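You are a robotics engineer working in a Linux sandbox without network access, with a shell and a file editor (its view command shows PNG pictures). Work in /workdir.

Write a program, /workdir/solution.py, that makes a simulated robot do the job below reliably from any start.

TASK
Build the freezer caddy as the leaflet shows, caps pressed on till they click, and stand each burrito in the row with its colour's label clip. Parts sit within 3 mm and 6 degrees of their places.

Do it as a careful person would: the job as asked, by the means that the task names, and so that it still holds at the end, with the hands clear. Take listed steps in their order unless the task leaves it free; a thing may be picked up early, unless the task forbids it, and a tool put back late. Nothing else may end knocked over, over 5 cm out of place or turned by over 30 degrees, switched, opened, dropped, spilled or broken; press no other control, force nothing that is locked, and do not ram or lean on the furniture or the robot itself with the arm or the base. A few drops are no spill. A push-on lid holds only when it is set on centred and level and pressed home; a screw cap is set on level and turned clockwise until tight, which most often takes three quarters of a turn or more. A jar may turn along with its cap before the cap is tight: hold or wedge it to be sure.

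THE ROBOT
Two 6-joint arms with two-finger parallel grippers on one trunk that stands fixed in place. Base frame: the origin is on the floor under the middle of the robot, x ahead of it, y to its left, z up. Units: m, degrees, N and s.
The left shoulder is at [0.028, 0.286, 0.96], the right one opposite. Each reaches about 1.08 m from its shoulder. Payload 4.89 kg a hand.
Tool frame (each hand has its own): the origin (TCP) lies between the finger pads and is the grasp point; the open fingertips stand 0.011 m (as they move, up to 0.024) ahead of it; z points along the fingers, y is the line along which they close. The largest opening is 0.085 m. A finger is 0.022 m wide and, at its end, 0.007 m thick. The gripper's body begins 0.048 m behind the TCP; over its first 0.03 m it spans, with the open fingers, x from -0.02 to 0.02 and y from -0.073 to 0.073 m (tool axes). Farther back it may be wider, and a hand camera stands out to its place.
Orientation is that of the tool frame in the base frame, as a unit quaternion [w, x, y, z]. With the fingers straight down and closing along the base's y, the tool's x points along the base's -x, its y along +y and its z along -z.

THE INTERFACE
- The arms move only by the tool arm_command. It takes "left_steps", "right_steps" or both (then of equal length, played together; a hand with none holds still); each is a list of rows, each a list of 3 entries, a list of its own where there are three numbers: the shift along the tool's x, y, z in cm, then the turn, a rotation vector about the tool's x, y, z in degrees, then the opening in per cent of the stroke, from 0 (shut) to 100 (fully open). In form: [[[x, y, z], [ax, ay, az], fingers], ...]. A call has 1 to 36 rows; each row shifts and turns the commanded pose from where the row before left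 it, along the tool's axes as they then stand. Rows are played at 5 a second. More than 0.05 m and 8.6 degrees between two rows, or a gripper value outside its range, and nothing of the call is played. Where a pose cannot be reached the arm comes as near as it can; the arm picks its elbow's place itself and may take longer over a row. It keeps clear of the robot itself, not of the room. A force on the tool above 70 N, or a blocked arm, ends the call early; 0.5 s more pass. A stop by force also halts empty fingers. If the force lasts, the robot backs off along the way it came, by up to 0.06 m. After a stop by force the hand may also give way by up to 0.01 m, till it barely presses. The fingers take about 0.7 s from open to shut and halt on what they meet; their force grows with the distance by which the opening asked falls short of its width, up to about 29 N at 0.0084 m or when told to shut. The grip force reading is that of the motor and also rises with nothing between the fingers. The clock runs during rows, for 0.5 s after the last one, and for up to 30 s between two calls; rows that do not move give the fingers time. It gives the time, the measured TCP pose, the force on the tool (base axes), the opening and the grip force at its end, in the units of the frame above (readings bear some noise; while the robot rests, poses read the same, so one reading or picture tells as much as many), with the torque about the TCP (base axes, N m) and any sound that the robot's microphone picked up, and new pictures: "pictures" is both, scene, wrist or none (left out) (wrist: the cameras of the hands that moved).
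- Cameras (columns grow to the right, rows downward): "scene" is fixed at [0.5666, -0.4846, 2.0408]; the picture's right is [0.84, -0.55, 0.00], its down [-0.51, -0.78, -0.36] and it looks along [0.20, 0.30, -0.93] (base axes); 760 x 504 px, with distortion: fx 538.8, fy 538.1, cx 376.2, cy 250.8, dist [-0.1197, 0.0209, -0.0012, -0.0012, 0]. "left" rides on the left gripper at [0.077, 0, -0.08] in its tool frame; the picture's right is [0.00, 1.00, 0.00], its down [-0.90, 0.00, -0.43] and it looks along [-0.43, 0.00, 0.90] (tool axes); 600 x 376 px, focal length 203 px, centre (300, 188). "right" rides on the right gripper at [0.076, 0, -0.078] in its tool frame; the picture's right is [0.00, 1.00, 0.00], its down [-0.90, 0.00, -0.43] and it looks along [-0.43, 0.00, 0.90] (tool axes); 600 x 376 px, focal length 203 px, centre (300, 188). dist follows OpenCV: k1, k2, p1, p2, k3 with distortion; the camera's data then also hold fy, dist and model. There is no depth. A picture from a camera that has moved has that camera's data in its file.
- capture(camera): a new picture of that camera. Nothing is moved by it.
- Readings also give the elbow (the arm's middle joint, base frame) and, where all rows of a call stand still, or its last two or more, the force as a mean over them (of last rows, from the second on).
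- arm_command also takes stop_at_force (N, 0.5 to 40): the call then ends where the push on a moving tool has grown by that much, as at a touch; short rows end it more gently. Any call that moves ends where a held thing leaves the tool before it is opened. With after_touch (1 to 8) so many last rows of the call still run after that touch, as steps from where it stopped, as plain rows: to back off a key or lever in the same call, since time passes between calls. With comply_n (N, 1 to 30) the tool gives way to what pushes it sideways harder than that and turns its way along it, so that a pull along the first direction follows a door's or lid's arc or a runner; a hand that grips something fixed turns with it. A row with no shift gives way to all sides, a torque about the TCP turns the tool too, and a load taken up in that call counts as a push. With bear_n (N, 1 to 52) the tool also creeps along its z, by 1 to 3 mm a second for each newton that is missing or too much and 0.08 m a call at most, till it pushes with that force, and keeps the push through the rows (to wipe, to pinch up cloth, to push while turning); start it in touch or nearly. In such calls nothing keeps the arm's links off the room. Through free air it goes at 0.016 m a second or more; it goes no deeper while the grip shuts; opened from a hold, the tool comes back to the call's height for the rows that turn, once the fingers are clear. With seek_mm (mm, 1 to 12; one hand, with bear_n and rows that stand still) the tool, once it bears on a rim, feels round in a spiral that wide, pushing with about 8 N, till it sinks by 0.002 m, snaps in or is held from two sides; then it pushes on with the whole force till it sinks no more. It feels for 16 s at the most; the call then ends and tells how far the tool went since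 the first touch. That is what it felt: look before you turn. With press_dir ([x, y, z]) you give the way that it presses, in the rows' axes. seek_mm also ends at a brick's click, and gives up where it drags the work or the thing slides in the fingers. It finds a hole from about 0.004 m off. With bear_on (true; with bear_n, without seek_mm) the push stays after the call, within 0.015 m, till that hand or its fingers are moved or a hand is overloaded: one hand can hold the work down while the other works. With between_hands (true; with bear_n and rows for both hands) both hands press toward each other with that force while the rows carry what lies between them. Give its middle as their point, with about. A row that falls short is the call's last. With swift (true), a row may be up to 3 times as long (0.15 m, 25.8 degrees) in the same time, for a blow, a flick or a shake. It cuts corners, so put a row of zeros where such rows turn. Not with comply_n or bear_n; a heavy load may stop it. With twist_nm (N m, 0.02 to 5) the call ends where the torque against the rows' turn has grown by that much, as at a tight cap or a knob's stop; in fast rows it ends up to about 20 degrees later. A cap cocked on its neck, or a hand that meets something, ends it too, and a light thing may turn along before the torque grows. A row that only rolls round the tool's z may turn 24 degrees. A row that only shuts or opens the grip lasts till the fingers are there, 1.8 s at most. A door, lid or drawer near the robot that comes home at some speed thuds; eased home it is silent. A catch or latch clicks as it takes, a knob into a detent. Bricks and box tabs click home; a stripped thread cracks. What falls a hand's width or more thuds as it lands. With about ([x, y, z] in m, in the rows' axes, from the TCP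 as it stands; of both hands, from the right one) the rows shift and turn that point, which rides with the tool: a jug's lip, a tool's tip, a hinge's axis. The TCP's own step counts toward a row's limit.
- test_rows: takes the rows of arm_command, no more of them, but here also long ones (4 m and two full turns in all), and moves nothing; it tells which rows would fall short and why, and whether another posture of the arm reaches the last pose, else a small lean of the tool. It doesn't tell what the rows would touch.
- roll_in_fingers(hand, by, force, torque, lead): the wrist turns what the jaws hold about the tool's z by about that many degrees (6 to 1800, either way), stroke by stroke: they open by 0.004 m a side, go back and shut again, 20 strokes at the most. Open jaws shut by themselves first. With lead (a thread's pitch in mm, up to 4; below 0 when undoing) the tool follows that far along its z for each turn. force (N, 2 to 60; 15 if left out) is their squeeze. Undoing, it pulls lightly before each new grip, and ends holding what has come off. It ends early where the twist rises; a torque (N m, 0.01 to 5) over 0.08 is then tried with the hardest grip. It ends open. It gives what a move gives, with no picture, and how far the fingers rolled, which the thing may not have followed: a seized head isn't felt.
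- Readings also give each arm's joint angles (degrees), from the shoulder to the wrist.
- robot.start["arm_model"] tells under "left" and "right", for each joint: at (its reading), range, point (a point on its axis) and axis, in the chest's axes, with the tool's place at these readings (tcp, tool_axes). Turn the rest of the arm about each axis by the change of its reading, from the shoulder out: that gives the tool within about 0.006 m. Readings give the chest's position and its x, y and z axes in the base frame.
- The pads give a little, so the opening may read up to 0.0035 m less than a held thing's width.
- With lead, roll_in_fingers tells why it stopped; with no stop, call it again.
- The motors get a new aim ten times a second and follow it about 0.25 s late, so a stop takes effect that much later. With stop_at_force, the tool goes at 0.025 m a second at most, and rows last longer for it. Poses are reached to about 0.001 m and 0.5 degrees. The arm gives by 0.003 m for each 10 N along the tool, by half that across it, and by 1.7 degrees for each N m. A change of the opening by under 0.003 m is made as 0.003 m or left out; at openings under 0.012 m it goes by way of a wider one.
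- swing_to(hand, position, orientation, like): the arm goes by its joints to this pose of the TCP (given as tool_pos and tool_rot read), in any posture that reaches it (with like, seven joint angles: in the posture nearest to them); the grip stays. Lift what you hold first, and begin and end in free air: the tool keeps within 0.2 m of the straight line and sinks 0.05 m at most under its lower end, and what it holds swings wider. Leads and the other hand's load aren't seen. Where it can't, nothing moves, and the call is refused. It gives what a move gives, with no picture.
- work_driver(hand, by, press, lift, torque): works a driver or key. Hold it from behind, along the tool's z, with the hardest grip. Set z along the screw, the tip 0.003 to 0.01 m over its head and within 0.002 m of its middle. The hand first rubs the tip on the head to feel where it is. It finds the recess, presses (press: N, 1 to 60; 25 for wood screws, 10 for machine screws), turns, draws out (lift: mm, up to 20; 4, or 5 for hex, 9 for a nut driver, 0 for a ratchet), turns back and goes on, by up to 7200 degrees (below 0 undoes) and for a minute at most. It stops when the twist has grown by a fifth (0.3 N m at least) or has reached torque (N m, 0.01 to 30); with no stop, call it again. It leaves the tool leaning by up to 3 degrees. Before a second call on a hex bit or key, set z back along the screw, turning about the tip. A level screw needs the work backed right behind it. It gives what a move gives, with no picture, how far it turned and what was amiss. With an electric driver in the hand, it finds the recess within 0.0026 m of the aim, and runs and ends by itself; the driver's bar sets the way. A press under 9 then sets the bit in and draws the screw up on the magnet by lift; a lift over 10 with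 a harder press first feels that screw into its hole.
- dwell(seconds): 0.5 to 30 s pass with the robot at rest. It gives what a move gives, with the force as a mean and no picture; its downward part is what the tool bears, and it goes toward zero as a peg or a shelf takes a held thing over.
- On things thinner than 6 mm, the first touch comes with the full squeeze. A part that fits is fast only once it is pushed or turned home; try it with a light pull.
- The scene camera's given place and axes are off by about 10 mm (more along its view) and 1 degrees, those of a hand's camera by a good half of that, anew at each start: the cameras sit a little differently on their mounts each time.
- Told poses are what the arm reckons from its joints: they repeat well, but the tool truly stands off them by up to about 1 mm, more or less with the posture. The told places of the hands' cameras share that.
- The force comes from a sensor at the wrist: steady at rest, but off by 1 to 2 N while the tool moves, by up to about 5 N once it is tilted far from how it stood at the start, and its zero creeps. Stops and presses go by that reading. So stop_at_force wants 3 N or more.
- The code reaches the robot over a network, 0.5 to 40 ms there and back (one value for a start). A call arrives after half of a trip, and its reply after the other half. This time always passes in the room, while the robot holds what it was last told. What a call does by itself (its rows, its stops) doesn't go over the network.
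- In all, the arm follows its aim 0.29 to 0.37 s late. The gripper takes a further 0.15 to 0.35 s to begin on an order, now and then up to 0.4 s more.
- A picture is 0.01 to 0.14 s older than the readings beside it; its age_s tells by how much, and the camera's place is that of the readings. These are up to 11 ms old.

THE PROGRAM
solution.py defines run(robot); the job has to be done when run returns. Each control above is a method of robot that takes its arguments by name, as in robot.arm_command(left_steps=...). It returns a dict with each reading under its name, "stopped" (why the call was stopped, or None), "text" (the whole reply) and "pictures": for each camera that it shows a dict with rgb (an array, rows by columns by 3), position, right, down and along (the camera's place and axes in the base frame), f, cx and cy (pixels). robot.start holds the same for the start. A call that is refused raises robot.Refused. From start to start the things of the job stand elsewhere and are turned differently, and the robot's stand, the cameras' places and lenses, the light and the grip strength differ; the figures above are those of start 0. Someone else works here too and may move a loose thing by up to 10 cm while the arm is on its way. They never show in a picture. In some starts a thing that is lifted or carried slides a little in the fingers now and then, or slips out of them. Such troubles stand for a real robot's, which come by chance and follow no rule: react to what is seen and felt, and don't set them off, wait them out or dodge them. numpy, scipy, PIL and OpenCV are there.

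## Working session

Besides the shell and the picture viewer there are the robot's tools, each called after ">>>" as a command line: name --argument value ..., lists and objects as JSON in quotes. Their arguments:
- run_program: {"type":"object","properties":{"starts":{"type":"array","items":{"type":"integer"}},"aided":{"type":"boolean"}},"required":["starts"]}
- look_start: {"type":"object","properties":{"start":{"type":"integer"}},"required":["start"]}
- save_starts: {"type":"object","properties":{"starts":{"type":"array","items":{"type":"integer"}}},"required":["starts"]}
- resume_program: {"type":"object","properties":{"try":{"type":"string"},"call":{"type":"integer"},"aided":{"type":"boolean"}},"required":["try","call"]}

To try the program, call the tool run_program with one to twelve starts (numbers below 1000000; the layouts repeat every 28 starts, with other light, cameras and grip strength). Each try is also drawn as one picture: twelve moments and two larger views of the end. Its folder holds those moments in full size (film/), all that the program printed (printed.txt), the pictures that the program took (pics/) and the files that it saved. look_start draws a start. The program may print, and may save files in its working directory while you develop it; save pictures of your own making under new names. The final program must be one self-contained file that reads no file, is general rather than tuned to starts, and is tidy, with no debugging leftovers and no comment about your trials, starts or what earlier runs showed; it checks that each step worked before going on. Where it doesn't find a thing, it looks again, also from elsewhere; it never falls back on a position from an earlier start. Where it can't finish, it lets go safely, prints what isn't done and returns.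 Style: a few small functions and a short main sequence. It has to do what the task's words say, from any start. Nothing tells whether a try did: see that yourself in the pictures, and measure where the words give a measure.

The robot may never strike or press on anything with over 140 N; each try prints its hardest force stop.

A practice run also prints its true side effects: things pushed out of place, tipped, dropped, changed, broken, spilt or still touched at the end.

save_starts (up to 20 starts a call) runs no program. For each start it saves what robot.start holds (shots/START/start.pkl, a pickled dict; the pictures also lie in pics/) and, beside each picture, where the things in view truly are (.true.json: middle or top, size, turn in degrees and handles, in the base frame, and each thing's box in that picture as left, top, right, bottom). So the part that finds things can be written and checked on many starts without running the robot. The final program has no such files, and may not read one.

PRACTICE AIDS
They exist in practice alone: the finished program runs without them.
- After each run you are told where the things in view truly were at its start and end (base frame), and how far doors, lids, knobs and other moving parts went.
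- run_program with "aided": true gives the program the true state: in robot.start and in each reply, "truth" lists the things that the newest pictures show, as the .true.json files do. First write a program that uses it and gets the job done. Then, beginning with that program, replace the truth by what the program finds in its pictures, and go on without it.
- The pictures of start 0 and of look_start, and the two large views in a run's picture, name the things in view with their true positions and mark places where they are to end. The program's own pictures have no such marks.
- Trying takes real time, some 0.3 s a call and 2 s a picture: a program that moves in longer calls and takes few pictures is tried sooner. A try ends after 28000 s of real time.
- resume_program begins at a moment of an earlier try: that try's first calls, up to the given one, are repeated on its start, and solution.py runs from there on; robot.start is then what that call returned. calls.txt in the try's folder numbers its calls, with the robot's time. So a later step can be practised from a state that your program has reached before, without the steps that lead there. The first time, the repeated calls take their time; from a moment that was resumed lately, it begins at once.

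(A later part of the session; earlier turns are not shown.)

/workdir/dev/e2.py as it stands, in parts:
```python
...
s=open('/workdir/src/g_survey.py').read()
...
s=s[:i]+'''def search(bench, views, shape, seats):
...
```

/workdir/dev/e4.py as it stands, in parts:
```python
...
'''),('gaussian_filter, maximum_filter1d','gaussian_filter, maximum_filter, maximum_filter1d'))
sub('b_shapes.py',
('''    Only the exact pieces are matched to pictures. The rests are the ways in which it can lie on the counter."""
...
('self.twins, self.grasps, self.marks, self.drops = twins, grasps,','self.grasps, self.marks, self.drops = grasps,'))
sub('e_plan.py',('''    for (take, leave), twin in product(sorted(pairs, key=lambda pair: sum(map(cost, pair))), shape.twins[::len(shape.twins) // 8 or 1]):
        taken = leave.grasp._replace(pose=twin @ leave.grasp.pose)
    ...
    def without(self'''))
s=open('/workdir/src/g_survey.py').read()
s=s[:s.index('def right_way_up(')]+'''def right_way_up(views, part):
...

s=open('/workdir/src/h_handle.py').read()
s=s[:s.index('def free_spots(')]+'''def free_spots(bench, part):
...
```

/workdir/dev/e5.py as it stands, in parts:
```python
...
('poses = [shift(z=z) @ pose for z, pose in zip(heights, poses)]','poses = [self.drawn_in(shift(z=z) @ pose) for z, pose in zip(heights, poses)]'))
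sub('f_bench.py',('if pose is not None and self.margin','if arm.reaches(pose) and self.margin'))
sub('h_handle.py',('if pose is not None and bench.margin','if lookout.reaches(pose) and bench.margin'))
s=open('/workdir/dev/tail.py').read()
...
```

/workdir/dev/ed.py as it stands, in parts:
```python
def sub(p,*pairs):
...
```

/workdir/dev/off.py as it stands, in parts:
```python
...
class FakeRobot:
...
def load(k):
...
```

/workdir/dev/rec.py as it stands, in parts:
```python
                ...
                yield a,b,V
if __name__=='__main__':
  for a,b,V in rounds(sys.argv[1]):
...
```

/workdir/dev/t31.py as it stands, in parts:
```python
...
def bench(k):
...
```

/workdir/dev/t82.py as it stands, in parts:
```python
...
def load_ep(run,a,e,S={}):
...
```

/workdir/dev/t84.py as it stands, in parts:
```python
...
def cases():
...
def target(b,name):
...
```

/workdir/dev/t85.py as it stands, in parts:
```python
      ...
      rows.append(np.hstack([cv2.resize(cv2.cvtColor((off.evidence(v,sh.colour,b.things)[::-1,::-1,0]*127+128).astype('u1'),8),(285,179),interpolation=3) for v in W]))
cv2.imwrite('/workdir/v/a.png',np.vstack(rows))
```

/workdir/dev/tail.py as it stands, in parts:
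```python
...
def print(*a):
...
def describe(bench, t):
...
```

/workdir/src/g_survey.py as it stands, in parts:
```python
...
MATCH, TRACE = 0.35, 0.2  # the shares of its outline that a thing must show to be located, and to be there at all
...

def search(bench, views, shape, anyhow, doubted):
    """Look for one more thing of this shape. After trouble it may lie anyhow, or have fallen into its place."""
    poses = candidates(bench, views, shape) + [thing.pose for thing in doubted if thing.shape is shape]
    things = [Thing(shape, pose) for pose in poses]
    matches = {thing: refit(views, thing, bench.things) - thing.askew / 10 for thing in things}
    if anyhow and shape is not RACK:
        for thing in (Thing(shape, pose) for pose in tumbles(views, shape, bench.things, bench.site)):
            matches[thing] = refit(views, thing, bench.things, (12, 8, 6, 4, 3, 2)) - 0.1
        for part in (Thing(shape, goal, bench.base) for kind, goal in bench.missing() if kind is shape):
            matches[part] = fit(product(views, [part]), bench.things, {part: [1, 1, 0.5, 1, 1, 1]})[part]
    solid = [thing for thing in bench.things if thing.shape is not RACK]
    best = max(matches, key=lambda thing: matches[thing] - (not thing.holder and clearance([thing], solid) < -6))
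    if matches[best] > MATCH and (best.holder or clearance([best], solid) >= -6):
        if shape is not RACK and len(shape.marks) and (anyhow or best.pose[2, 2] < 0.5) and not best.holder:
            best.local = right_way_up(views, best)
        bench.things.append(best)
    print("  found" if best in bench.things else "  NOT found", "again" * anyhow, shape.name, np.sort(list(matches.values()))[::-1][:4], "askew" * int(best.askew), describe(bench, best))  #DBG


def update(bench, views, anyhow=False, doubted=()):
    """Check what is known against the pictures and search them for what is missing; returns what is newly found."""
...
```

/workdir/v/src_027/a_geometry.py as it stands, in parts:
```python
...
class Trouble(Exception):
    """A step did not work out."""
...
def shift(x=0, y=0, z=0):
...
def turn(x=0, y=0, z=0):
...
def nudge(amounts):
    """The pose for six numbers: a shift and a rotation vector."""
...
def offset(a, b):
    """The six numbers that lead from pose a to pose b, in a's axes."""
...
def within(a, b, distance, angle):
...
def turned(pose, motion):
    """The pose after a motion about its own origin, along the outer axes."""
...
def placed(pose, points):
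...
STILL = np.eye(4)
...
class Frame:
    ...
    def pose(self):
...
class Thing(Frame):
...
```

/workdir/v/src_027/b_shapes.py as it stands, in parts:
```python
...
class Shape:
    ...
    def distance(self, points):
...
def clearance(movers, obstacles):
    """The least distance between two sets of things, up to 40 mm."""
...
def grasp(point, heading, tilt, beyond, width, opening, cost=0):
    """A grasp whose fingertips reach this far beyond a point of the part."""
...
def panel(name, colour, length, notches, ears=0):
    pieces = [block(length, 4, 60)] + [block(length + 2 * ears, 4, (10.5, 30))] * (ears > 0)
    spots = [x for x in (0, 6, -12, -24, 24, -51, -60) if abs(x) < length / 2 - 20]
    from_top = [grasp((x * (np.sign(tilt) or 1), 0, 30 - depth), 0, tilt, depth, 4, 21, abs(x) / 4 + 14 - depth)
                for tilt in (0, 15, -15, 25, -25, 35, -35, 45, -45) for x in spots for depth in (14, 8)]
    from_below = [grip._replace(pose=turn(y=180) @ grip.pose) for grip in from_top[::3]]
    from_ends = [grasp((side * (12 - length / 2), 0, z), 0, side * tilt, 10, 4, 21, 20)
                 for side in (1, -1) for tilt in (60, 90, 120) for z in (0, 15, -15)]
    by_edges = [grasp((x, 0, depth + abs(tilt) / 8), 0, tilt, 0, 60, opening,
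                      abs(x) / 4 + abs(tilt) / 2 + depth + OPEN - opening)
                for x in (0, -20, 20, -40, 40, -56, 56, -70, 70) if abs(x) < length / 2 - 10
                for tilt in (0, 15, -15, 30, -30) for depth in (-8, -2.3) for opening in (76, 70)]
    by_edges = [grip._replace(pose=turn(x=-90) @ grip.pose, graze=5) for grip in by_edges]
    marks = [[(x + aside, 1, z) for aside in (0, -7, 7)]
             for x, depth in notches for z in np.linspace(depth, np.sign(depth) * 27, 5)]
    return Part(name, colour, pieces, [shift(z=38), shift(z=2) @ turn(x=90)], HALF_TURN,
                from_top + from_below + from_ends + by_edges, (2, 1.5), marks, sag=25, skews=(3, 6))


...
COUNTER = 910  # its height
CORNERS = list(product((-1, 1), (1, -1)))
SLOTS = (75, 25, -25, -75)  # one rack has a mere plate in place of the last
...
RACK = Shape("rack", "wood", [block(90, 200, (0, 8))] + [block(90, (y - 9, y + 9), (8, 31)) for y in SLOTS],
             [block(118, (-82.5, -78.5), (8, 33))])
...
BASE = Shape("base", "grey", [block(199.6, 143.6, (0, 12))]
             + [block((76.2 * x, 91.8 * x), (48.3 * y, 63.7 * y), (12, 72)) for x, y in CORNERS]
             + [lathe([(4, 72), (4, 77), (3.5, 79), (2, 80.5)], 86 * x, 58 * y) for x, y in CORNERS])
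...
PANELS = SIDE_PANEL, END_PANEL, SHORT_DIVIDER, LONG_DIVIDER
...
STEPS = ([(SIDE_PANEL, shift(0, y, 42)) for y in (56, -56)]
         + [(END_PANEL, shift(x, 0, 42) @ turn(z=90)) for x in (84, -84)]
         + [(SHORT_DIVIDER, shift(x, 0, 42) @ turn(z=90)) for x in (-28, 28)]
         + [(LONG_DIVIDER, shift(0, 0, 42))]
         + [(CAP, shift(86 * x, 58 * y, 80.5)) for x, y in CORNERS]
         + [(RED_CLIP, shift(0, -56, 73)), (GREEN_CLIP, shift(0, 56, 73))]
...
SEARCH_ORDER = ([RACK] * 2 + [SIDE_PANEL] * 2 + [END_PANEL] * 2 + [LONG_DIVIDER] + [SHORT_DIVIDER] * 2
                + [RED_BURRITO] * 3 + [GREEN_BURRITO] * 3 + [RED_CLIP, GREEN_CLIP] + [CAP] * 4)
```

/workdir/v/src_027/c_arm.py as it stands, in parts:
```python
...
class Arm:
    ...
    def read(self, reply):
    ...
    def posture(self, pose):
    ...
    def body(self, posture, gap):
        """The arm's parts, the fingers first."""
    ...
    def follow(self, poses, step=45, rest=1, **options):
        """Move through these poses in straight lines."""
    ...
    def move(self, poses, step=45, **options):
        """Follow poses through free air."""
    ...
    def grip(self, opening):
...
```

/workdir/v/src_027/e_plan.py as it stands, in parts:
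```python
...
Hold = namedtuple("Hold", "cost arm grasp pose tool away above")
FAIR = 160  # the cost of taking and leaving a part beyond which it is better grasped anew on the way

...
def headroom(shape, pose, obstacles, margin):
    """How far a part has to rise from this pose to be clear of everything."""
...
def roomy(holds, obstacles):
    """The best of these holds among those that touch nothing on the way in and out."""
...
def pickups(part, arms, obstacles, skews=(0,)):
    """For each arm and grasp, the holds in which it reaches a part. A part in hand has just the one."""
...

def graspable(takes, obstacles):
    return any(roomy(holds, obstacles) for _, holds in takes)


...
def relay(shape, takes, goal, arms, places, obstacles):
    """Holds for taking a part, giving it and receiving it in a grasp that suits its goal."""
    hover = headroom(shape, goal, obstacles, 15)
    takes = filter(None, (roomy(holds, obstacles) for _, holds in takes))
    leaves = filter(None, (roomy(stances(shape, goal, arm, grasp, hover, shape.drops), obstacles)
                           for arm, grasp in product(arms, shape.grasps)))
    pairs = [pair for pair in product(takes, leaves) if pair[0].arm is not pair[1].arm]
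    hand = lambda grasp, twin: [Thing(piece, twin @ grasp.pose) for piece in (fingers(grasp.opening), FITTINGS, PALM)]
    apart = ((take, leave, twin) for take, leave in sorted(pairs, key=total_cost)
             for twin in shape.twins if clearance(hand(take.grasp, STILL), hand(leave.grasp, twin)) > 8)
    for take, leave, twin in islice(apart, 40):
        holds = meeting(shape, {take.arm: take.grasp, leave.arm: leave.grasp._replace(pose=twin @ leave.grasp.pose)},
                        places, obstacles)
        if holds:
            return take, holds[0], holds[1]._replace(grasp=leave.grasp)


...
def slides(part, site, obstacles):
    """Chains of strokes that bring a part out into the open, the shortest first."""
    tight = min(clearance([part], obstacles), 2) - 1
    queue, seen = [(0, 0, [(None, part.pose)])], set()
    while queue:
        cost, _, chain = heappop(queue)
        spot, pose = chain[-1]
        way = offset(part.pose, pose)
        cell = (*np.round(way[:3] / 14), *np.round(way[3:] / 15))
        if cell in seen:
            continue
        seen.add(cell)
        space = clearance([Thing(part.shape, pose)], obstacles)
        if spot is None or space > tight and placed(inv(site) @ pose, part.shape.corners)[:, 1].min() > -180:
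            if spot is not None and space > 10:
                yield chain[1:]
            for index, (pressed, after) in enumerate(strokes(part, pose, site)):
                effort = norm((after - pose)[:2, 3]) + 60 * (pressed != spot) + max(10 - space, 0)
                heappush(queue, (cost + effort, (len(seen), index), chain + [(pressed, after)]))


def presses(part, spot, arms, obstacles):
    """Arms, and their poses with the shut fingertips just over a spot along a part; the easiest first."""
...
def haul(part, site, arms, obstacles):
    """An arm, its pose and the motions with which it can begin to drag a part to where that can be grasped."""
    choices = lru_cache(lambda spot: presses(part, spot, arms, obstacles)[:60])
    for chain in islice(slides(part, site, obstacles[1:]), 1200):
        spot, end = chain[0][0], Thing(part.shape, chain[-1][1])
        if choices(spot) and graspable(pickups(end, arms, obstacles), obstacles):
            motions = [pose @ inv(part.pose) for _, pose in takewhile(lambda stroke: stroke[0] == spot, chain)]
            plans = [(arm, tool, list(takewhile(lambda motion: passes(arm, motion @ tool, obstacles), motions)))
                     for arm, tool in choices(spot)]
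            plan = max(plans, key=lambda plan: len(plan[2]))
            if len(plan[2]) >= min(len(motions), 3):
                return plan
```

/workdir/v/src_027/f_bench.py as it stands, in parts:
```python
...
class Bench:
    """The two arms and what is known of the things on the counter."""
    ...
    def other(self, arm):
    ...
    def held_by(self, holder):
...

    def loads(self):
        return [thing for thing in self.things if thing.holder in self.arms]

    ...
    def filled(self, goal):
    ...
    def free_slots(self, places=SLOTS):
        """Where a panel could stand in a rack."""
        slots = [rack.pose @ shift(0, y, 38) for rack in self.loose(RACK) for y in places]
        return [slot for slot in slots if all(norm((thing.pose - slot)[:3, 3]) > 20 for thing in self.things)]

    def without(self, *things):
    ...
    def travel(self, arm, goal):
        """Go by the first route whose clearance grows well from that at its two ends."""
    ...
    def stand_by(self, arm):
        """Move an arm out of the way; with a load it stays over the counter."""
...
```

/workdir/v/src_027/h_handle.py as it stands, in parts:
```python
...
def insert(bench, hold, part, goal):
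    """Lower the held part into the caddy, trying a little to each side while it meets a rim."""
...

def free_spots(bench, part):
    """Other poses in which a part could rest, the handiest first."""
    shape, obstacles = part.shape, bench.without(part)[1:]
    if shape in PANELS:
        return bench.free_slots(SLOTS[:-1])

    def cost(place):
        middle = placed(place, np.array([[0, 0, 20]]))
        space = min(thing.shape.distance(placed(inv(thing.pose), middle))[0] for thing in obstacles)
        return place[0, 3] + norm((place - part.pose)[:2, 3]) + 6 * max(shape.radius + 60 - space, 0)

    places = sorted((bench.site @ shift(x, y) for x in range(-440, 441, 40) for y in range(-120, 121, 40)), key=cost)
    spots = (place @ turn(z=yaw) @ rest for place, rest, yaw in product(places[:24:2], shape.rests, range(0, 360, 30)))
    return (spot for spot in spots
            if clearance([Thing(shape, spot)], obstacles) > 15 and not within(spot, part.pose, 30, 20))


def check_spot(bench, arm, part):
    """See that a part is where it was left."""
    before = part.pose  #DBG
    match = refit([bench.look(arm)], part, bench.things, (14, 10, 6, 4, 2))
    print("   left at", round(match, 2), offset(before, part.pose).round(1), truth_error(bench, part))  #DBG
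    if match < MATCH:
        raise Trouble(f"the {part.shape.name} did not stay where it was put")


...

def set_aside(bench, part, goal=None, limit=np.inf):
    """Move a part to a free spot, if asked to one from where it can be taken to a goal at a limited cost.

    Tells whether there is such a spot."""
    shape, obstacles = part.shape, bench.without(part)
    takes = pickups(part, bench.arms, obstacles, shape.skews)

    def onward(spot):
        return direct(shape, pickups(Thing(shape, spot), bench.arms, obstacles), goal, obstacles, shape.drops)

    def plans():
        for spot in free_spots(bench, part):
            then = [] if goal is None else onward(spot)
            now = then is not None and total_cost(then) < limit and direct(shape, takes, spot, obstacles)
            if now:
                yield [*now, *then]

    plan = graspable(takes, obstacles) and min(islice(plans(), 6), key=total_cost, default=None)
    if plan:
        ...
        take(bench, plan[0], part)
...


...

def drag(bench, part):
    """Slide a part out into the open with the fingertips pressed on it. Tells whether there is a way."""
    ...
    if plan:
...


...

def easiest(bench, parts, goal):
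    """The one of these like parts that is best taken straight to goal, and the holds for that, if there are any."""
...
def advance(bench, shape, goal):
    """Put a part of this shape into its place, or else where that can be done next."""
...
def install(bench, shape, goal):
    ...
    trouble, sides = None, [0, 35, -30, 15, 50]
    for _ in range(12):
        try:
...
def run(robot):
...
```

```bash
cd /workdir && python - <<'E'
import sys; sys.path.insert(0,'dev')
from ed import sub
sub('g_survey.py',("""    solid = [thing for thing in bench.things if thing.shape is not RACK]
    best = max(matches, key=lambda thing: matches[thing] - (not thing.holder and clearance([thing], solid) < -6))
    if matches[best] > MATCH and (best.holder or clearance([best], solid) >= -6):
""","""    best = max(matches, key=lambda thing: matches[thing] * possible(bench, thing))
    if matches[best] > MATCH and possible(bench, best):
"""),
("def search(bench,",'''def possible(bench, thing):
    """Whether a thing would neither hang in the air nor reach into another."""
    solid = [other for other in bench.things if other.shape is not RACK]
    return bool(thing.holder) or clearance([thing], solid) > -6 and clearance([thing], bench.things) < 12


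def search(bench,'''))
E
cat > dev/t88.py <<'E'
# collect benches with a fallen panel (found), for offline planning
from t84 import *
off.print=lambda *a:None; out=[]
import copy
for run,a,e,name,*rest in cases():
    b,V=load_ep(run,a,e); T=target(b,name); sh=[s for s in PANELS if s.name==name][0]
    if not T or sum(t.shape is sh for t in b.things)>=SEARCH_ORDER.count(sh): continue
    if any(o[0]==run and norm(np.subtract(o[4],T['centre']))<.003 for o in out): continue
    if (len(out)>=0) and hash(run[-2:].encode()[-1]//2)%2!=int(sys.argv[1]): continue
    k=len(b.things); update(b,V,True); f=[t for t in b.things if t.shape is sh and norm(t.pose[:3,3]-np.multiply(T['centre'],1000))<4]
    print(run,a,name,bool(f),flush=True)
    if f and not f[0].holder:
        idx={t:i for i,t in enumerate(b.things)}
        out.append((run,a,b.site,[([k for k,v in vars(off).items() if v is t.shape][0],t.local,idx.get(t.holder)) for t in b.things],T['centre'],idx[f[0]]))
        pickle.dump(out,open('/workdir/v/fallen%s.pkl'%sys.argv[1],'wb'))
E
cd v; export OMP_NUM_THREADS=1; (python ../dev/t88.py 0 > o0.txt 2>&1 &); (python ../dev/t88.py 1 > o1.txt 2>&1 &) ; sleep 570; wc -l o0.txt o1.txt; grep -v True o0.txt o1.txt
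```

```text
  31 o0.txt
  24 o1.txt
  55 total
o0.txt:018_start11 377 long divider False
o0.txt:018_start5 52 side panel False
o1.txt:018_start7 234 long divider False
o1.txt:018_start7 267 long divider False
o1.txt:018_start7 316 long divider False
o1.txt:018_start7 365 long divider False
o1.txt:018_start7 424 long divider False
```

```bash
cd /workdir && tail -3 v/o0.txt v/o1.txt; pgrep -f t88; python - <<'E'
import sys; sys.path.insert(0,'dev')
from ed import sub
sub('e_plan.py',
("""def graspable(takes, obstacles):
    return any(roomy(holds, obstacles) for _, holds in takes)
""",'''def feasible(takes, obstacles):
    """For each of these takes that has room, its best hold."""
    return filter(None, (roomy(holds, obstacles) for _, holds in takes))
'''),
("    takes = filter(None, (roomy(holds, obstacles) for _, holds in takes))\n",""),
("product(takes, leaves) if pair[0]","product(feasible(takes, obstacles), leaves) if pair[0]"),
("FAIR = 160",'''# the arm presses a part at tool and makes the motions; poses are all those that the part is to pass, also later on
Haul = namedtuple("Haul", "arm tool motions poses")
FAIR = 160'''),
("effort = norm((after - pose)[:2, 3]) + 60 * (pressed != spot) + max(10 - space, 0)","effort = norm((after - pose)[:2, 3]) + (after - pose)[0, 3] / 2 + 60 * (pressed != spot)\n                effort += max(10 - space, 0)"),
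('''    """An arm, its pose and the motions with which it can begin to drag a part to where that can be grasped."""''','''    """How to begin dragging a part to where it can be grasped."""'''),
("graspable(pickups(end, arms, obstacles), obstacles):","any(feasible(pickups(end, arms, obstacles), obstacles)):"),
("                return plan\n",'''                return Haul(*plan, [pose for _, pose in chain])


def claim(arm, tools, gap, shape, poses):
    """Stand-ins for the room that an arm and a part take up in these poses."""
    return [link for tool in tools for link in arm.body(arm.posture(tool), gap)] + [Thing(shape, pose) for pose in poses]
'''))
sub('f_bench.py',
("""        return [slot for slot in slots if all(norm((thing.pose - slot)[:3, 3]) > 20 for thing in self.things)]
""","""        return [slot for slot in slots if all(norm((thing.pose - slot)[:3, 3]) > 20 for thing in self.things)]
"""),
("    def loads(self):","""    def loose_parts(self):
        return [thing for thing in self.held_by(None) if isinstance(thing.shape, Part)]

    def loads(self):"""))
s=open('src/h_handle.py').read()
a,b=s.index('def free_spots('),s.index('def check_spot(')
s=s[:a]+'''def free_spots(bench, part, claimed):
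    """Other poses in which a part could rest, the handiest first."""
    shape, obstacles = part.shape, bench.without(part)[1:] + claimed
    if shape in PANELS:
        others = [thing for thing in obstacles if thing.shape is not RACK]
        return [slot for slot in bench.free_slots(SLOTS[:-1])
                if clearance([Thing(shape, shift(z=lift) @ slot) for lift in (0, 50)], others) > 5]

    def cost(place):
        middle = placed(place, np.array([[0, 0, 20]]))
        space = min(thing.shape.distance(placed(inv(thing.pose), middle))[0] for thing in obstacles)
        return place[0, 3] + norm((place - part.pose)[:2, 3]) + 6 * max(shape.radius + 60 - space, 0)

    places = sorted((bench.site @ shift(x, y) for x in range(-520, 521, 40) for y in range(-120, 121, 40)), key=cost)
    spots = (place @ turn(z=yaw) @ rest for place, rest, yaw in product(places[:24:2], shape.rests, range(0, 360, 30)))
    return (spot for spot in spots if clearance([Thing(shape, spot)], obstacles) > 15
            and not any(within(spot @ twin, part.pose, 30, 20) for twin in shape.twins))


'''+s[b:]
a,b=s.index('def drag('),s.index('def easiest(')
s=s[:a]+'''def drag(bench, part, plan):
    """Slide a part along with the fingertips pressed on it, if there is a plan for that; tells whether there is."""
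    if plan:
        arm, tool, motions, _ = plan
        print("DRAG", part.shape.name, describe(bench, part), "to", describe(bench, Thing(part.shape, motions[-1] @ part.pose)).split("TRUE")[0], len(motions), "of", len(plan.poses), arm.name, arm.posture(tool).round())  #DBG
        bench.stand_by(bench.other(arm))
        arm.grip(0)
        bench.travel(arm, shift(z=40) @ tool)
        arm.follow([shift(z=-10) @ tool], step=2, stop_at_force=3.5)
        print("   touched", offset(tool, arm.pose).round(1), arm.force)  #DBG
        arm.follow([motion @ arm.pose for motion in motions], step=7, bear_n=4, press_dir=list(-tool[2, :3]))
        print("   dragged", offset(motions[-1] @ tool, arm.pose).round(1), arm.force)  #DBG
        arm.move([shift(z=40) @ motions[-1] @ tool], step=10)
        part.local = motions[-1] @ part.pose
        check_spot(bench, arm, part)
    return bool(plan)


def make_room(bench, part):
    """Move a loose part that keeps this one from being grasped or dragged; if none does, drag it.

    Tells whether there is a way."""
    others = [thing for thing in bench.loose_parts() if thing is not part]
    fixed = bench.without(part, *others)
    claims = [claim(hold.arm, [hold.tool, hold.away], hold.grasp.opening, part.shape, [shift(z=20) @ part.pose])
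              for hold in feasible(pickups(part, bench.arms, fixed, part.shape.skews), fixed)]
    plan = not claims and haul(part, bench.site, bench.arms, fixed)
    if plan:
        claims = [claim(plan.arm, [motion @ plan.tool for motion in [STILL, *plan.motions]], 0, part.shape, plan.poses)]
    options = {tuple(thing for thing in others if clearance(claimed, [thing]) < 5): claimed for claimed in claims[::-1]}
    if plan and () in options:
        return drag(bench, part, plan)
    return any(set_aside(bench, thing, claimed=options[blocking])
               for blocking in sorted(options, key=len)[:6] for thing in blocking)


def rearrange(bench, parts, goal):
    """Make it easier to bring one of these parts to goal: by another grasp, by more room round it or by a drag."""
    ways = (hand_over, set_aside) if parts[0].shape in PANELS else (set_aside, hand_over)
    lying = [part for part in parts if not part.holder]
    near = [thing for thing in bench.loose_parts() if thing not in parts and clearance([thing], lying or parts) < 30]
    if not (any(way(bench, part, goal) for way in ways for part in parts)
            or any(make_room(bench, part) for part in lying)
            or any(drag(bench, part, haul(part, bench.site, bench.arms, bench.without(part))) for part in lying + near)):
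        raise Trouble(f"the {parts[0].shape.name} is out of reach")


'''+s[b:]
open('src/h_handle.py','w').write(s)
sub('h_handle.py',
("def set_aside(bench, part, goal=None, limit=np.inf):","def set_aside(bench, part, goal=None, limit=np.inf, claimed=()):"),
("for spot in free_spots(bench, part):","for spot in free_spots(bench, part, list(claimed)):"),
("plan = graspable(takes, obstacles) and","plan = any(feasible(takes, obstacles)) and"),
("    for _ in range(12):","    for _ in range(25):"))
E
cat > dev/t89.py <<'E'
# offline chains from recorded fallen panels
from rec import *
import off
class Done(Exception): pass
def build(case):
    run,a,site,things,centre,i=case
    b=Bench(FakeRobot(0)); b.site=site; T=[Thing(getattr(off,n),l) for n,l,h in things]
    for t,(n,l,h) in zip(T,things): t.holder=None if h is None else T[h]
    b.things=T; b.base=[t for t in T if t.shape is BASE][0]; return b,T[i]
LOG=[]; rng=np.random.default_rng(0)
def d(b,P): P=inv(b.site)@P; return '(%.0f %.0f %.0f y%.0f)'%(*P[:3,3],np.degrees(np.arctan2(P[1,0],P[0,0])))
def put(b,h,p): p.local,p.holder=h.pose,None; LOG.append('move %s%s'%(p.shape.name,d(b,p.pose)))
def ins(*a): LOG.append('direct'); raise Done
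def drg(b,p,plan):
    if plan:
        P=plan.motions[-1]@p.pose
        if p.askew and p.shape in PANELS and clearance([Thing(p.shape,P)],b.without(p)[1:])>1: P=shift(*P[:2,3],COUNTER)@turn(z=np.degrees(np.arctan2(P[1,0],P[0,0])))@p.shape.rests[1]
        Q=turned(P,shift(*rng.normal(size=2)*2)@turn(z=rng.normal()*3)); p.local=Q if clearance([Thing(p.shape,Q)],b.without(p)[1:])>0 else P
        LOG.append('drag %s %s%d/%d%s'%(p.shape.name,plan.arm.name[0],len(plan.motions),len(plan.poses),d(b,p.pose)))
    return bool(plan)
off.take=lambda *a:None; off.put_down=put; off.insert=ins; off.drag=drg; off.print=lambda *a:None; off.truth_error=lambda *a:''
def chain(b,p,n=16):
    LOG.clear()
    def still(*a): LOG.append('pass'); raise Done
    b.stand_by=still; sh=p.shape
    b.things=b.without(*[])
    loose=b.loose; b.loose=lambda s:[p] if s is sh else loose(s)
    try:
        for i in range(n): off.advance(b,sh,[g for s,g in STEPS if s is sh and not b.filled(g)][0])
    except Done: return True
    except Trouble as t: LOG.append(str(t))
    return False
def allcases(): return [c for k in '01' for c in pickle.load(open('/workdir/v/fallen%s.pkl'%k,'rb'))]
if __name__=='__main__':
  C=allcases(); sel=eval(sys.argv[1])
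  for i in sel:
    if i>=len(C): break
    b,p=build(C[i]); t0=time.time(); s=d(b,p.pose)+' tilt%.0f'%np.degrees(np.arcsin(min(1,abs(p.pose[2,1]))))
    ok=chain(b,p); print(i,C[i][0],C[i][1],p.shape.name,s,'OK' if ok else 'FAIL','%.0fs'%(time.time()-t0),*LOG,flush=True)
E
cd v; export OMP_NUM_THREADS=1; (python ../dev/t89.py "range(0,100,2)" > o0.txt 2>&1 &); (python ../dev/t89.py "range(1,100,2)" > o1.txt 2>&1 &) ; sleep 400; sort -n o0.txt o1.txt | cut -c1-330
```

```text
14602
 move side panel(-220 -22 38 y0) direct
0 018_start0 136 short divider (232 -63 38 y7) tilt0 OK 0s direct
1 018_start0 219 short divider (216 -14 38 y7) tilt0 OK 0s direct
2 018_start11 75 side panel (-59 -68 30 y1) tilt3 OK 1s direct
3 018_start11 161 end panel (-219 -117 38 y1) tilt0 OK 0s direct
4 018_start18 138 short divider (121 -125 8 y107) tilt84 OK 4s pass
5 018_start18 251 short divider (222 -32 38 y-1) tilt0 OK 0s direct
6 018_start19 52 side panel (-178 77 8 y-3) tilt85 FAIL 197s move side panel(-226 -29 38 y-0) drag side panel l1/1(-198 98 2 y-2) move red burrito(-520 80 21 y-162) drag side panel l1/1(-216 98 2 y-0) drag side panel l1/1(-237 101 2 y-3) drag side panel l1/1(-257 98 2 y-2) drag side panel l1/1(-278 93 2 y-6) drag side panel l1/1
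7 018_start5 243 end panel (-144 -90 30 y178) tilt37 OK 1s direct
8 018_start5 330 end panel (-136 -39 9 y68) tilt82 OK 4s pass
9 018_start5 468 long divider (62 9 74 y157) tilt90 OK 4s pass
10 019_start0 159 short divider (233 -61 38 y7) tilt0 OK 0s direct
11 019_start11 75 side panel (-44 -31 42 y-180) tilt1 OK 0s direct
12 019_start11 157 end panel (-215 -66 38 y0) tilt0 OK 1s direct
13 019_start11 332 short divider (13 1 52 y49) tilt51 FAIL 7s the short divider is out of reach
14 019_start11 655 short divider (30 -4 49 y66) tilt60 FAIL 4s the short divider is out of reach
15 019_start18 222 end panel (-226 -79 34 y176) tilt89 OK 3s pass
16 019_start18 407 short divider (123 6 51 y133) tilt32 FAIL 11s drag long divider r4/5(136 77 38 y-1) the short divider is out of reach
17 019_start19 53 side panel (-153 -9 41 y-180) tilt1 OK 1s direct
18 019_start19 134 side panel (-183 -13 28 y1) tilt49 OK 1s direct
19 019_start19 314 end panel (-135 -75 2 y-94) tilt90 OK 13s drag end panel l9/12(-134 105 2 y-92) pass
20 019_start19 437 short divider (191 -55 35 y-175) tilt89 OK 3s pass
21 019_start5 54 side panel (-29 40 14 y-140) tilt90 OK 3s pass
22 019_start5 204 end panel (-135 -28 9 y-114) tilt81 OK 4s pass
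23 019_start5 351 long divider (105 -11 57 y9) tilt52 OK 6s pass
24 020_start0 183 long divider027_start9 53 side panel True
25 020_start18 74 side panel (-114 -20 25 y-174) tilt82 OK 6s pass
027_start9 156 side panel True
027_start9 244 end panel True
027_start9 346 end panel True
027_start9 598 short divider True
027_start9 755 short divider False
027_start9 791 short divider True
27 024_start59 51 side panel (-178 11 37 y-177) tilt26 OK 1s direct
29 024_start71 142 short divider (228 -70 38 y1) tilt0 OK 0s direct
31 027_start14 230 side panel (-50 -10 15 y-25) tilt90 OK 5s pass
32 027_start14 332 end panel (-146 2 26 y-152) tilt66 OK 6s pass
33 027_start14 405 end panel (-216 -73 34 y-171) tilt89 OK 2s pass
34 019_start7 228 long divider (129 -32 2 y88) tilt90 FAIL 39s drag red clip r1/1(108 -145 17 y48) drag red clip l1/1(88 -142 17 y49) drag red clip l1/1(85 -161 17 y55) the long divider is out of reach
35 022_start36 70 side panel (-225 34 38 y0) tilt0 OK 0s direct
36 022_start36 153 end panel (-202 -116 38 y0) tilt0 OK 0s direct
37 027_start22 55 side panel (-97 27 42 y1) tilt7 OK 1s direct
38 027_start22 141 side panel (-43 -39 43 y-1) tilt11 OK 0s direct
39 027_start22 228 end panel (-145 -66 2 y95) tilt90 OK 18s drag end panel l14/14(-264 134 2 y96) pass
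40 027_start22 516 short divider (167 -54 29 y177) tilt54 OK 0s direct
41 027_start22 607 short divider (152 -0 35 y-161) tilt17 OK 8s move long divider(225 -71 38 y-0) direct
42 027_start26 51 side panel (-62 12 15 y-0) tilt89 OK 2s pass
43 027_start26 148 side panel (-127 -12 34 y173) tilt47 OK 1s direct
44 027_start26 234 end panel (-80 -130 2 y108) tilt90 OK 4s pass
45 027_start26 324 end panel (-141 -92 21 y145) tilt70 OK 4s pass
46 027_start26 435 short divider (-36 -175 2 y-13) tilt90 OK 5s pass
47 027_start26 522 short divider (-109 -128 2 y-12) tilt90 OK 7s pass
48 027_start26 640 long divider (128 -69 7 y74) tilt81 OK 3s pass
49 027_start3 53 side panel (-77 24 42 y-0) tilt1 OK 0s direct
50 027_start3 136 side panel (-94 1 16 y-176) tilt88 OK 4s pass
51 027_start3 232 end panel (46 -101 2 y0) tilt90 OK 163s move red clip(-520 -120 17 y120) move cap(-40 -120 8 y60) move cap(-120 -120 8 y105) drag cap r1/1(-41 -137 8 y58) drag cap r1/1(-41 -160 8 y58) move cap(-40 -120 12 y-137) drag end panel r2/2(45 -145 2 y-3) pass
52 027_start3 541 short divider (139 -40 10 y-77) tilt76 FAIL 59s drag long divider r2/2(225 77 38 y2) drag short divider r5/5(227 -169 38 y3) drag red clip l1/1(119 -142 17 y90) drag red clip l1/1(142 -142 17 y88) drag red clip l1/1(124 -143 17 y93) drag red clip l1/1(143 -144 17 y92) drag red clip l1/1(121 -140 17 y94) drag re
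53 027_start3 630 long divider (215 -17 35 y165) tilt89 OK 7s passtail: option used in invalid context -- 3
```

```bash
cd /workdir && pkill -f t89; grep -l DRAG runs/02[1-6]*/log.txt runs/01*/log.txt | head -20; grep -h DRAG runs/02[1-6]*/log.txt | cut -c1-160; cat > dev/t90.py <<'E'
# draw top views of fallen cases
from t89 import *
def top(b,extra=(),K=1.25,box=(-460,460,-220,220)):
    im=np.full((int((box[3]-box[2])*K),int((box[1]-box[0])*K),3),235,'u1'); col=dict(blue=(200,150,90),white=(255,255,255),wood=(90,150,200),grey=(120,120,120),red=(60,60,220),green=(60,170,60),black=(30,30,30),paper=(200,220,220))
    items=[(placed(inv(b.site)@t.pose,p),col.get(t.shape.colour,(200,0,200))) for t in [*b.things[1:],*extra] for p in t.shape.pieces]
    for P,c in sorted(items,key=lambda i:i[0][:,2].max()):
        h=cv2.convexHull((np.c_[P[:,0]-box[0],box[3]-P[:,1]]*K).astype('i4')); cv2.fillConvexPoly(im,h,c); cv2.polylines(im,[h],True,(0,0,0),1)
    return im
if __name__=='__main__':
    C=allcases(); ims=[]
    for i in eval(sys.argv[1]):
        b,p=build(C[i]); im=top(b,K=.85); cv2.putText(im,'%d %s %d %s'%(i,C[i][0],C[i][1],d(b,p.pose)),(5,15),0,.5,(0,0,0)); ims.append(im)
        fixed=b.without(*b.loose_parts()); T=pickups(p,b.arms,fixed,p.shape.skews)
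        print(i,C[i][:2],(inv(b.site)@p.pose)[:3].round(2).tolist(),'clear',round(clearance([p],fixed),1),'lift',headroom(p.shape,p.pose,fixed,5),'reach',sum(bool(h) for _,h in T),'feasible',len(list(feasible(T,fixed))),'presses',len(presses(p,0,b.arms,fixed)))
    ims+=[ims[0]*0]*(len(ims)%2); cv2.imwrite('/workdir/v/a.png',np.vstack([np.hstack(ims[i:i+2]) for i in range(0,len(ims),2)]))
E
cd v; OMP_NUM_THREADS=1 python - <<'E'
import sys; sys.path.insert(0,'/workdir/dev')
from t89 import *
for i,c in enumerate(allcases()): print(i,c[0][1:],c[1],end='; ')
E
```

```text
runs/019_start19/log.txt
0 18_start0 136; 1 18_start0 219; 2 18_start11 75; 3 18_start11 161; 4 18_start18 138; 5 18_start18 251; 6 18_start19 52; 7 18_start5 243; 8 18_start5 330; 9 18_start5 468; 10 19_start0 159; 11 19_start11 75; 12 19_start11 157; 13 19_start11 332; 14 19_start11 655; 15 19_start18 222; 16 19_start18 407; 17 19_start19 53; 18 19_start19 134; 19 19_start19 314; 20 19_start19 437; 21 19_start5 54; 22 19_start5 204; 23 19_start5 351; 24 20_start0 183; 25 20_start18 74; 26 20_start19 92; 27 24_start59 51; 28 24_start59 91; 29 24_start71 142; 30 27_start14 53; 31 27_start14 230; 32 27_start14 332; 33 27_start14 405; 34 27_start19 51; 35 27_start19 133; 36 27_start19 195; 37 27_start19 294; 38 27_start19 407; 39 27_start19 507; 40 27_start19 632; 41 27_start19 728; 42 27_start9 53; 43 27_start9 156; 44 27_start9 244; 45 27_start9 346; 46 27_start9 598; 47 27_start9 791; 48 27_start9 873; 49 19_start7 228; 50 22_start36 70; 51 22_start36 153; 52 27_start22 55; 53 27_start22 141; 54 27_start22 228; 55 27_start22 516; 56 27_start22 607; 57 27_start26 51; 58 27_start26 148; 59 27_start26 234; 60 27_start26 324; 61 27_start26 435; 62 27_start26 522; 63 27_start26 640; 64 27_start3 53; 65 27_start3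 136; 66 27_start3 232; 67 27_start3 541; 68 27_start3 630; 
```

```bash
cd /workdir/v; OMP_NUM_THREADS=1 python ../dev/t90.py "6,13,14,16,49,67,47,48"
```

```text
6 ('018_start19', 52) [[0.99, 0.08, 0.06, -177.87], [-0.06, -0.0, 1.0, 77.48], [0.08, -1.0, 0.0, 8.0]] clear -0.6 lift 10 reach 154 feasible 50 presses 160
13 ('019_start11', 332) [[0.52, -0.54, -0.66, 12.57], [0.6, -0.31, 0.73, 0.58], [-0.6, -0.78, 0.17, 51.61]] clear -1.5 lift 65 reach 142 feasible 1 presses 219
14 ('019_start11', 655) [[0.37, 0.01, -0.93, 29.95], [0.81, -0.49, 0.32, -3.78], [-0.46, -0.87, -0.19, 49.46]] clear -1.0 lift 65 reach 104 feasible 0 presses 179
16 ('019_start18', 407) [[-0.43, 0.06, 0.9, 123.04], [0.46, -0.84, 0.27, 6.46], [0.78, 0.53, 0.33, 51.33]] clear -1.3 lift 30 reach 116 feasible 0 presses 140
49 ('019_start7', 228) [[0.03, -0.0, 1.0, 128.85], [1.0, 0.0, -0.03, -31.53], [0.0, 1.0, 0.0, 2.0]] clear 0.0 lift 40 reach 176 feasible 0 presses 99
67 ('027_start3', 541) [[0.23, -0.23, 0.95, 139.36], [-0.97, -0.07, 0.21, -39.87], [0.02, -0.97, -0.24, 10.39]] clear -0.3 lift 30 reach 146 feasible 0 presses 241
47 ('027_start9', 791) [[0.38, -0.85, -0.36, 49.59], [0.87, 0.2, 0.44, 4.64], [-0.3, -0.48, 0.82, 81.26]] clear -1.9 lift 40 reach 136 feasible 84 presses 235
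48 ('027_start9', 873) [[0.76, -0.47, -0.44, -118.94], [-0.02, 0.67, -0.74, -42.13], [0.64, 0.57, 0.5, 66.84]] clear -2.8 lift 30 reach 320 feasible 242 presses 419
```

View /workdir/v/a.png

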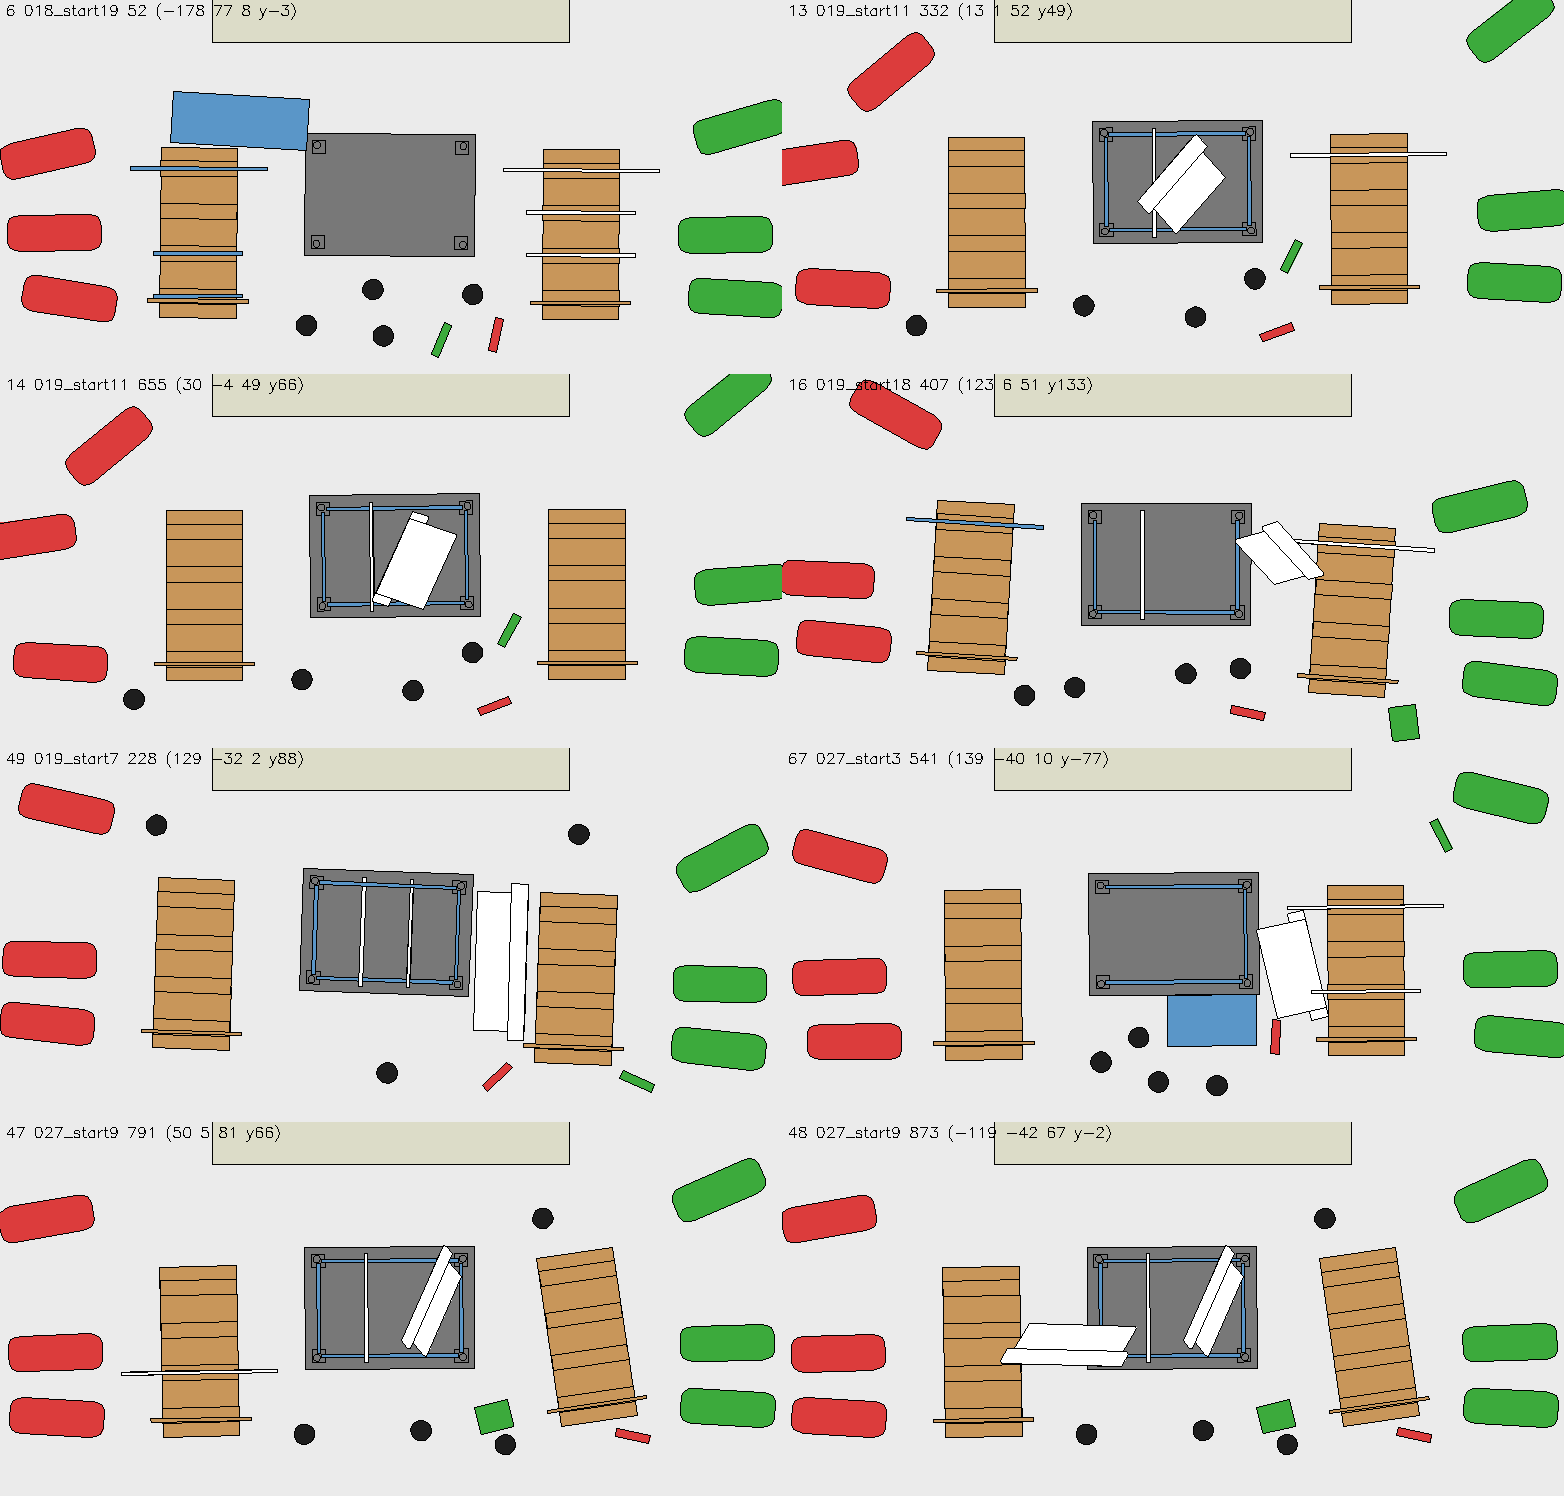

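```bash
cd /workdir && python - <<'E'
import sys; sys.path.insert(0,'dev')
from ed import sub
sub('b_shapes.py',
("    by_edges = [grasp((x, 0, depth","""    at_corners = [grasp((side * (5 - length / 2 - ears * (z > 0)), 0, z), 0, side * (90 - 2 * z + tilt), 4, 4, 14, 60)
                  for side in (1, -1) for z in (24, -24) for tilt in (0, 25, -25, 50, -50)]
    by_edges = [grasp((x, 0, depth"""),
("from_top + from_below + from_ends + by_edges, (2, 1.5)","from_top + from_below + from_ends + at_corners + by_edges, (2, 1.5)"))
sub('e_plan.py',
("            if spot is not None and space > 10:","            if spot is not None and (space > 10 or not part.askew):"),
("""    for chain in islice(slides(part, site, obstacles[1:]), 1200):
        spot, end = chain[0][0], Thing(part.shape, chain[-1][1])
        if choices(spot) and any(feasible(pickups(end, arms, obstacles), obstacles)):
""","""    errors = [nudge([5 * x, 5 * y, 0, 0, 0, 5 * x * y]) for x, y in CORNERS]
    for chain in islice(slides(part, site, obstacles[1:]), 1500):
        spot, ends = chain[0][0], (Thing(part.shape, turned(chain[-1][1], error)) for error in errors)
        if choices(spot) and all(any(feasible(pickups(end, arms, obstacles), obstacles)) for end in ends):
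"""),
('''"""How to begin dragging a part to where it can be grasped."""''','''"""How to begin dragging a part to where it can be grasped, even if it arrives a little off."""'''))
s=open('src/h_handle.py').read()
a,b=s.index('def free_spots('),s.index('def check_spot(')
s=s[:a]+'''def free_spots(bench, part, claimed):
    """Other poses in which a part could rest, the handiest first. A panel stands only in a rack."""
    shape, obstacles = part.shape, bench.without(part)[1:] + claimed

    def cost(place):
        middle = placed(place, np.array([[0, 0, 20]]))
        space = min(thing.shape.distance(placed(inv(thing.pose), middle))[0] for thing in obstacles)
        return place[0, 3] + norm((place - part.pose)[:2, 3]) + 6 * max(shape.radius + 60 - space, 0)

    if shape in PANELS:
        others = [thing for thing in obstacles if thing.shape is not RACK]
        yield from (slot for slot in bench.free_slots(SLOTS[:-1])
                    if clearance([Thing(shape, shift(z=lift) @ slot) for lift in (0, 50)], others) > 5)
    places = sorted((bench.site @ shift(x, y) for x in range(-520, 521, 40) for y in range(-120, 121, 40)), key=cost)
    for place, rest, yaw in product(places[:24:2], shape.rests[shape in PANELS:], range(0, 360, 30)):
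        spot = place @ turn(z=yaw) @ rest
        if (clearance([Thing(shape, spot)], obstacles) > 15
                and not any(within(spot @ twin, part.pose, 30, 20) for twin in shape.twins)):
            yield spot


'''+s[b:]
open('src/h_handle.py','w').write(s)
sub('h_handle.py',
("""    near = [thing for thing in bench.loose_parts() if thing not in parts and clearance([thing], lying or parts) < 30]
""",""),("for part in lying + near)):","for part in lying)):"))
E
cd v; export OMP_NUM_THREADS=1; (python ../dev/t89.py "6,13,14,16,66" > o0.txt 2>&1 &); (python ../dev/t89.py "49,67,47,48,19,54,56,68,46" > o1.txt 2>&1 &) ; sleep 300; sort -n o0.txt o1.txt | cut -c1-500
```

```text
6 018_start19 52 side panel (-178 77 8 y-3) tilt85 FAIL 203s move side panel(-226 -29 38 y-0) drag side panel l1/1(-198 98 2 y-2) move red burrito(-520 80 21 y-162) drag side panel l1/1(-196 78 2 y-0) drag side panel l1/1(-217 81 2 y-3) drag side panel l1/1(-237 81 2 y-3) drag side panel l1/1(-257 81 2 y-3) drag side panel l1/1(-277 81 2 y-3) drag side panel l1/1(-299 82 2 y-3) move red burrito(-520 -120 21 y-162) drag side panel l1/1(-317 84 2 y-2) drag side panel l1/1(-337 86 2 y-4) drag side 
13 019_start11 332 short divider (13 1 52 y49) tilt51 OK 2s pass
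14 019_start11 655 short divider (30 -4 49 y66) tilt60 FAIL 2s the short divider is out of reach
16 019_start18 407 short divider (123 6 51 y133) tilt32 FAIL 2s the short divider is out of reach
19 019_start19 314 end panel (-135 -75 2 y-94) tilt90 OK 25s move cap(-520 -120 8 y105) drag end panel l2/3(-135 -115 2 y-94) pass
46 027_start9 598 short divider (139 -51 2 y77) tilt88 OK 16s move cap(-40 -120 8 y90) move green clip(-520 -80 5 y180) drag short divider r3/4(140 -114 2 y77) pass
47 027_start9 791 short divider (50 5 81 y66) tilt29 OK 0s direct
48 027_start9 873 long divider (-119 -42 67 y-2) tilt35 OK 1s direct
49 019_start7 228 long divider (129 -32 2 y88) tilt90 OK 14s drag long divider r5/5(129 69 2 y90) pass
54 027_start22 228 end panel (-145 -66 2 y95) tilt90 OK 17s drag end panel l6/6(-146 57 2 y93) pass
56 027_start22 607 short divider (152 -0 35 y-161) tilt17 OK 6s move long divider(225 -71 38 y-0) direct
66 027_start3 232 end panel (46 -101 2 y0) tilt90 OK 59s move red clip(-520 -120 17 y120) move cap(-40 -120 8 y60) move cap(-120 -120 8 y105) drag end panel r2/2(86 -101 2 y0) pass
67 027_start3 541 short divider (139 -40 10 y-77) tilt76 FAIL 3s the short divider is out of reach
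68 027_start3 630 long divider (215 -17 35 y165) tilt89 OK 4s pass
```

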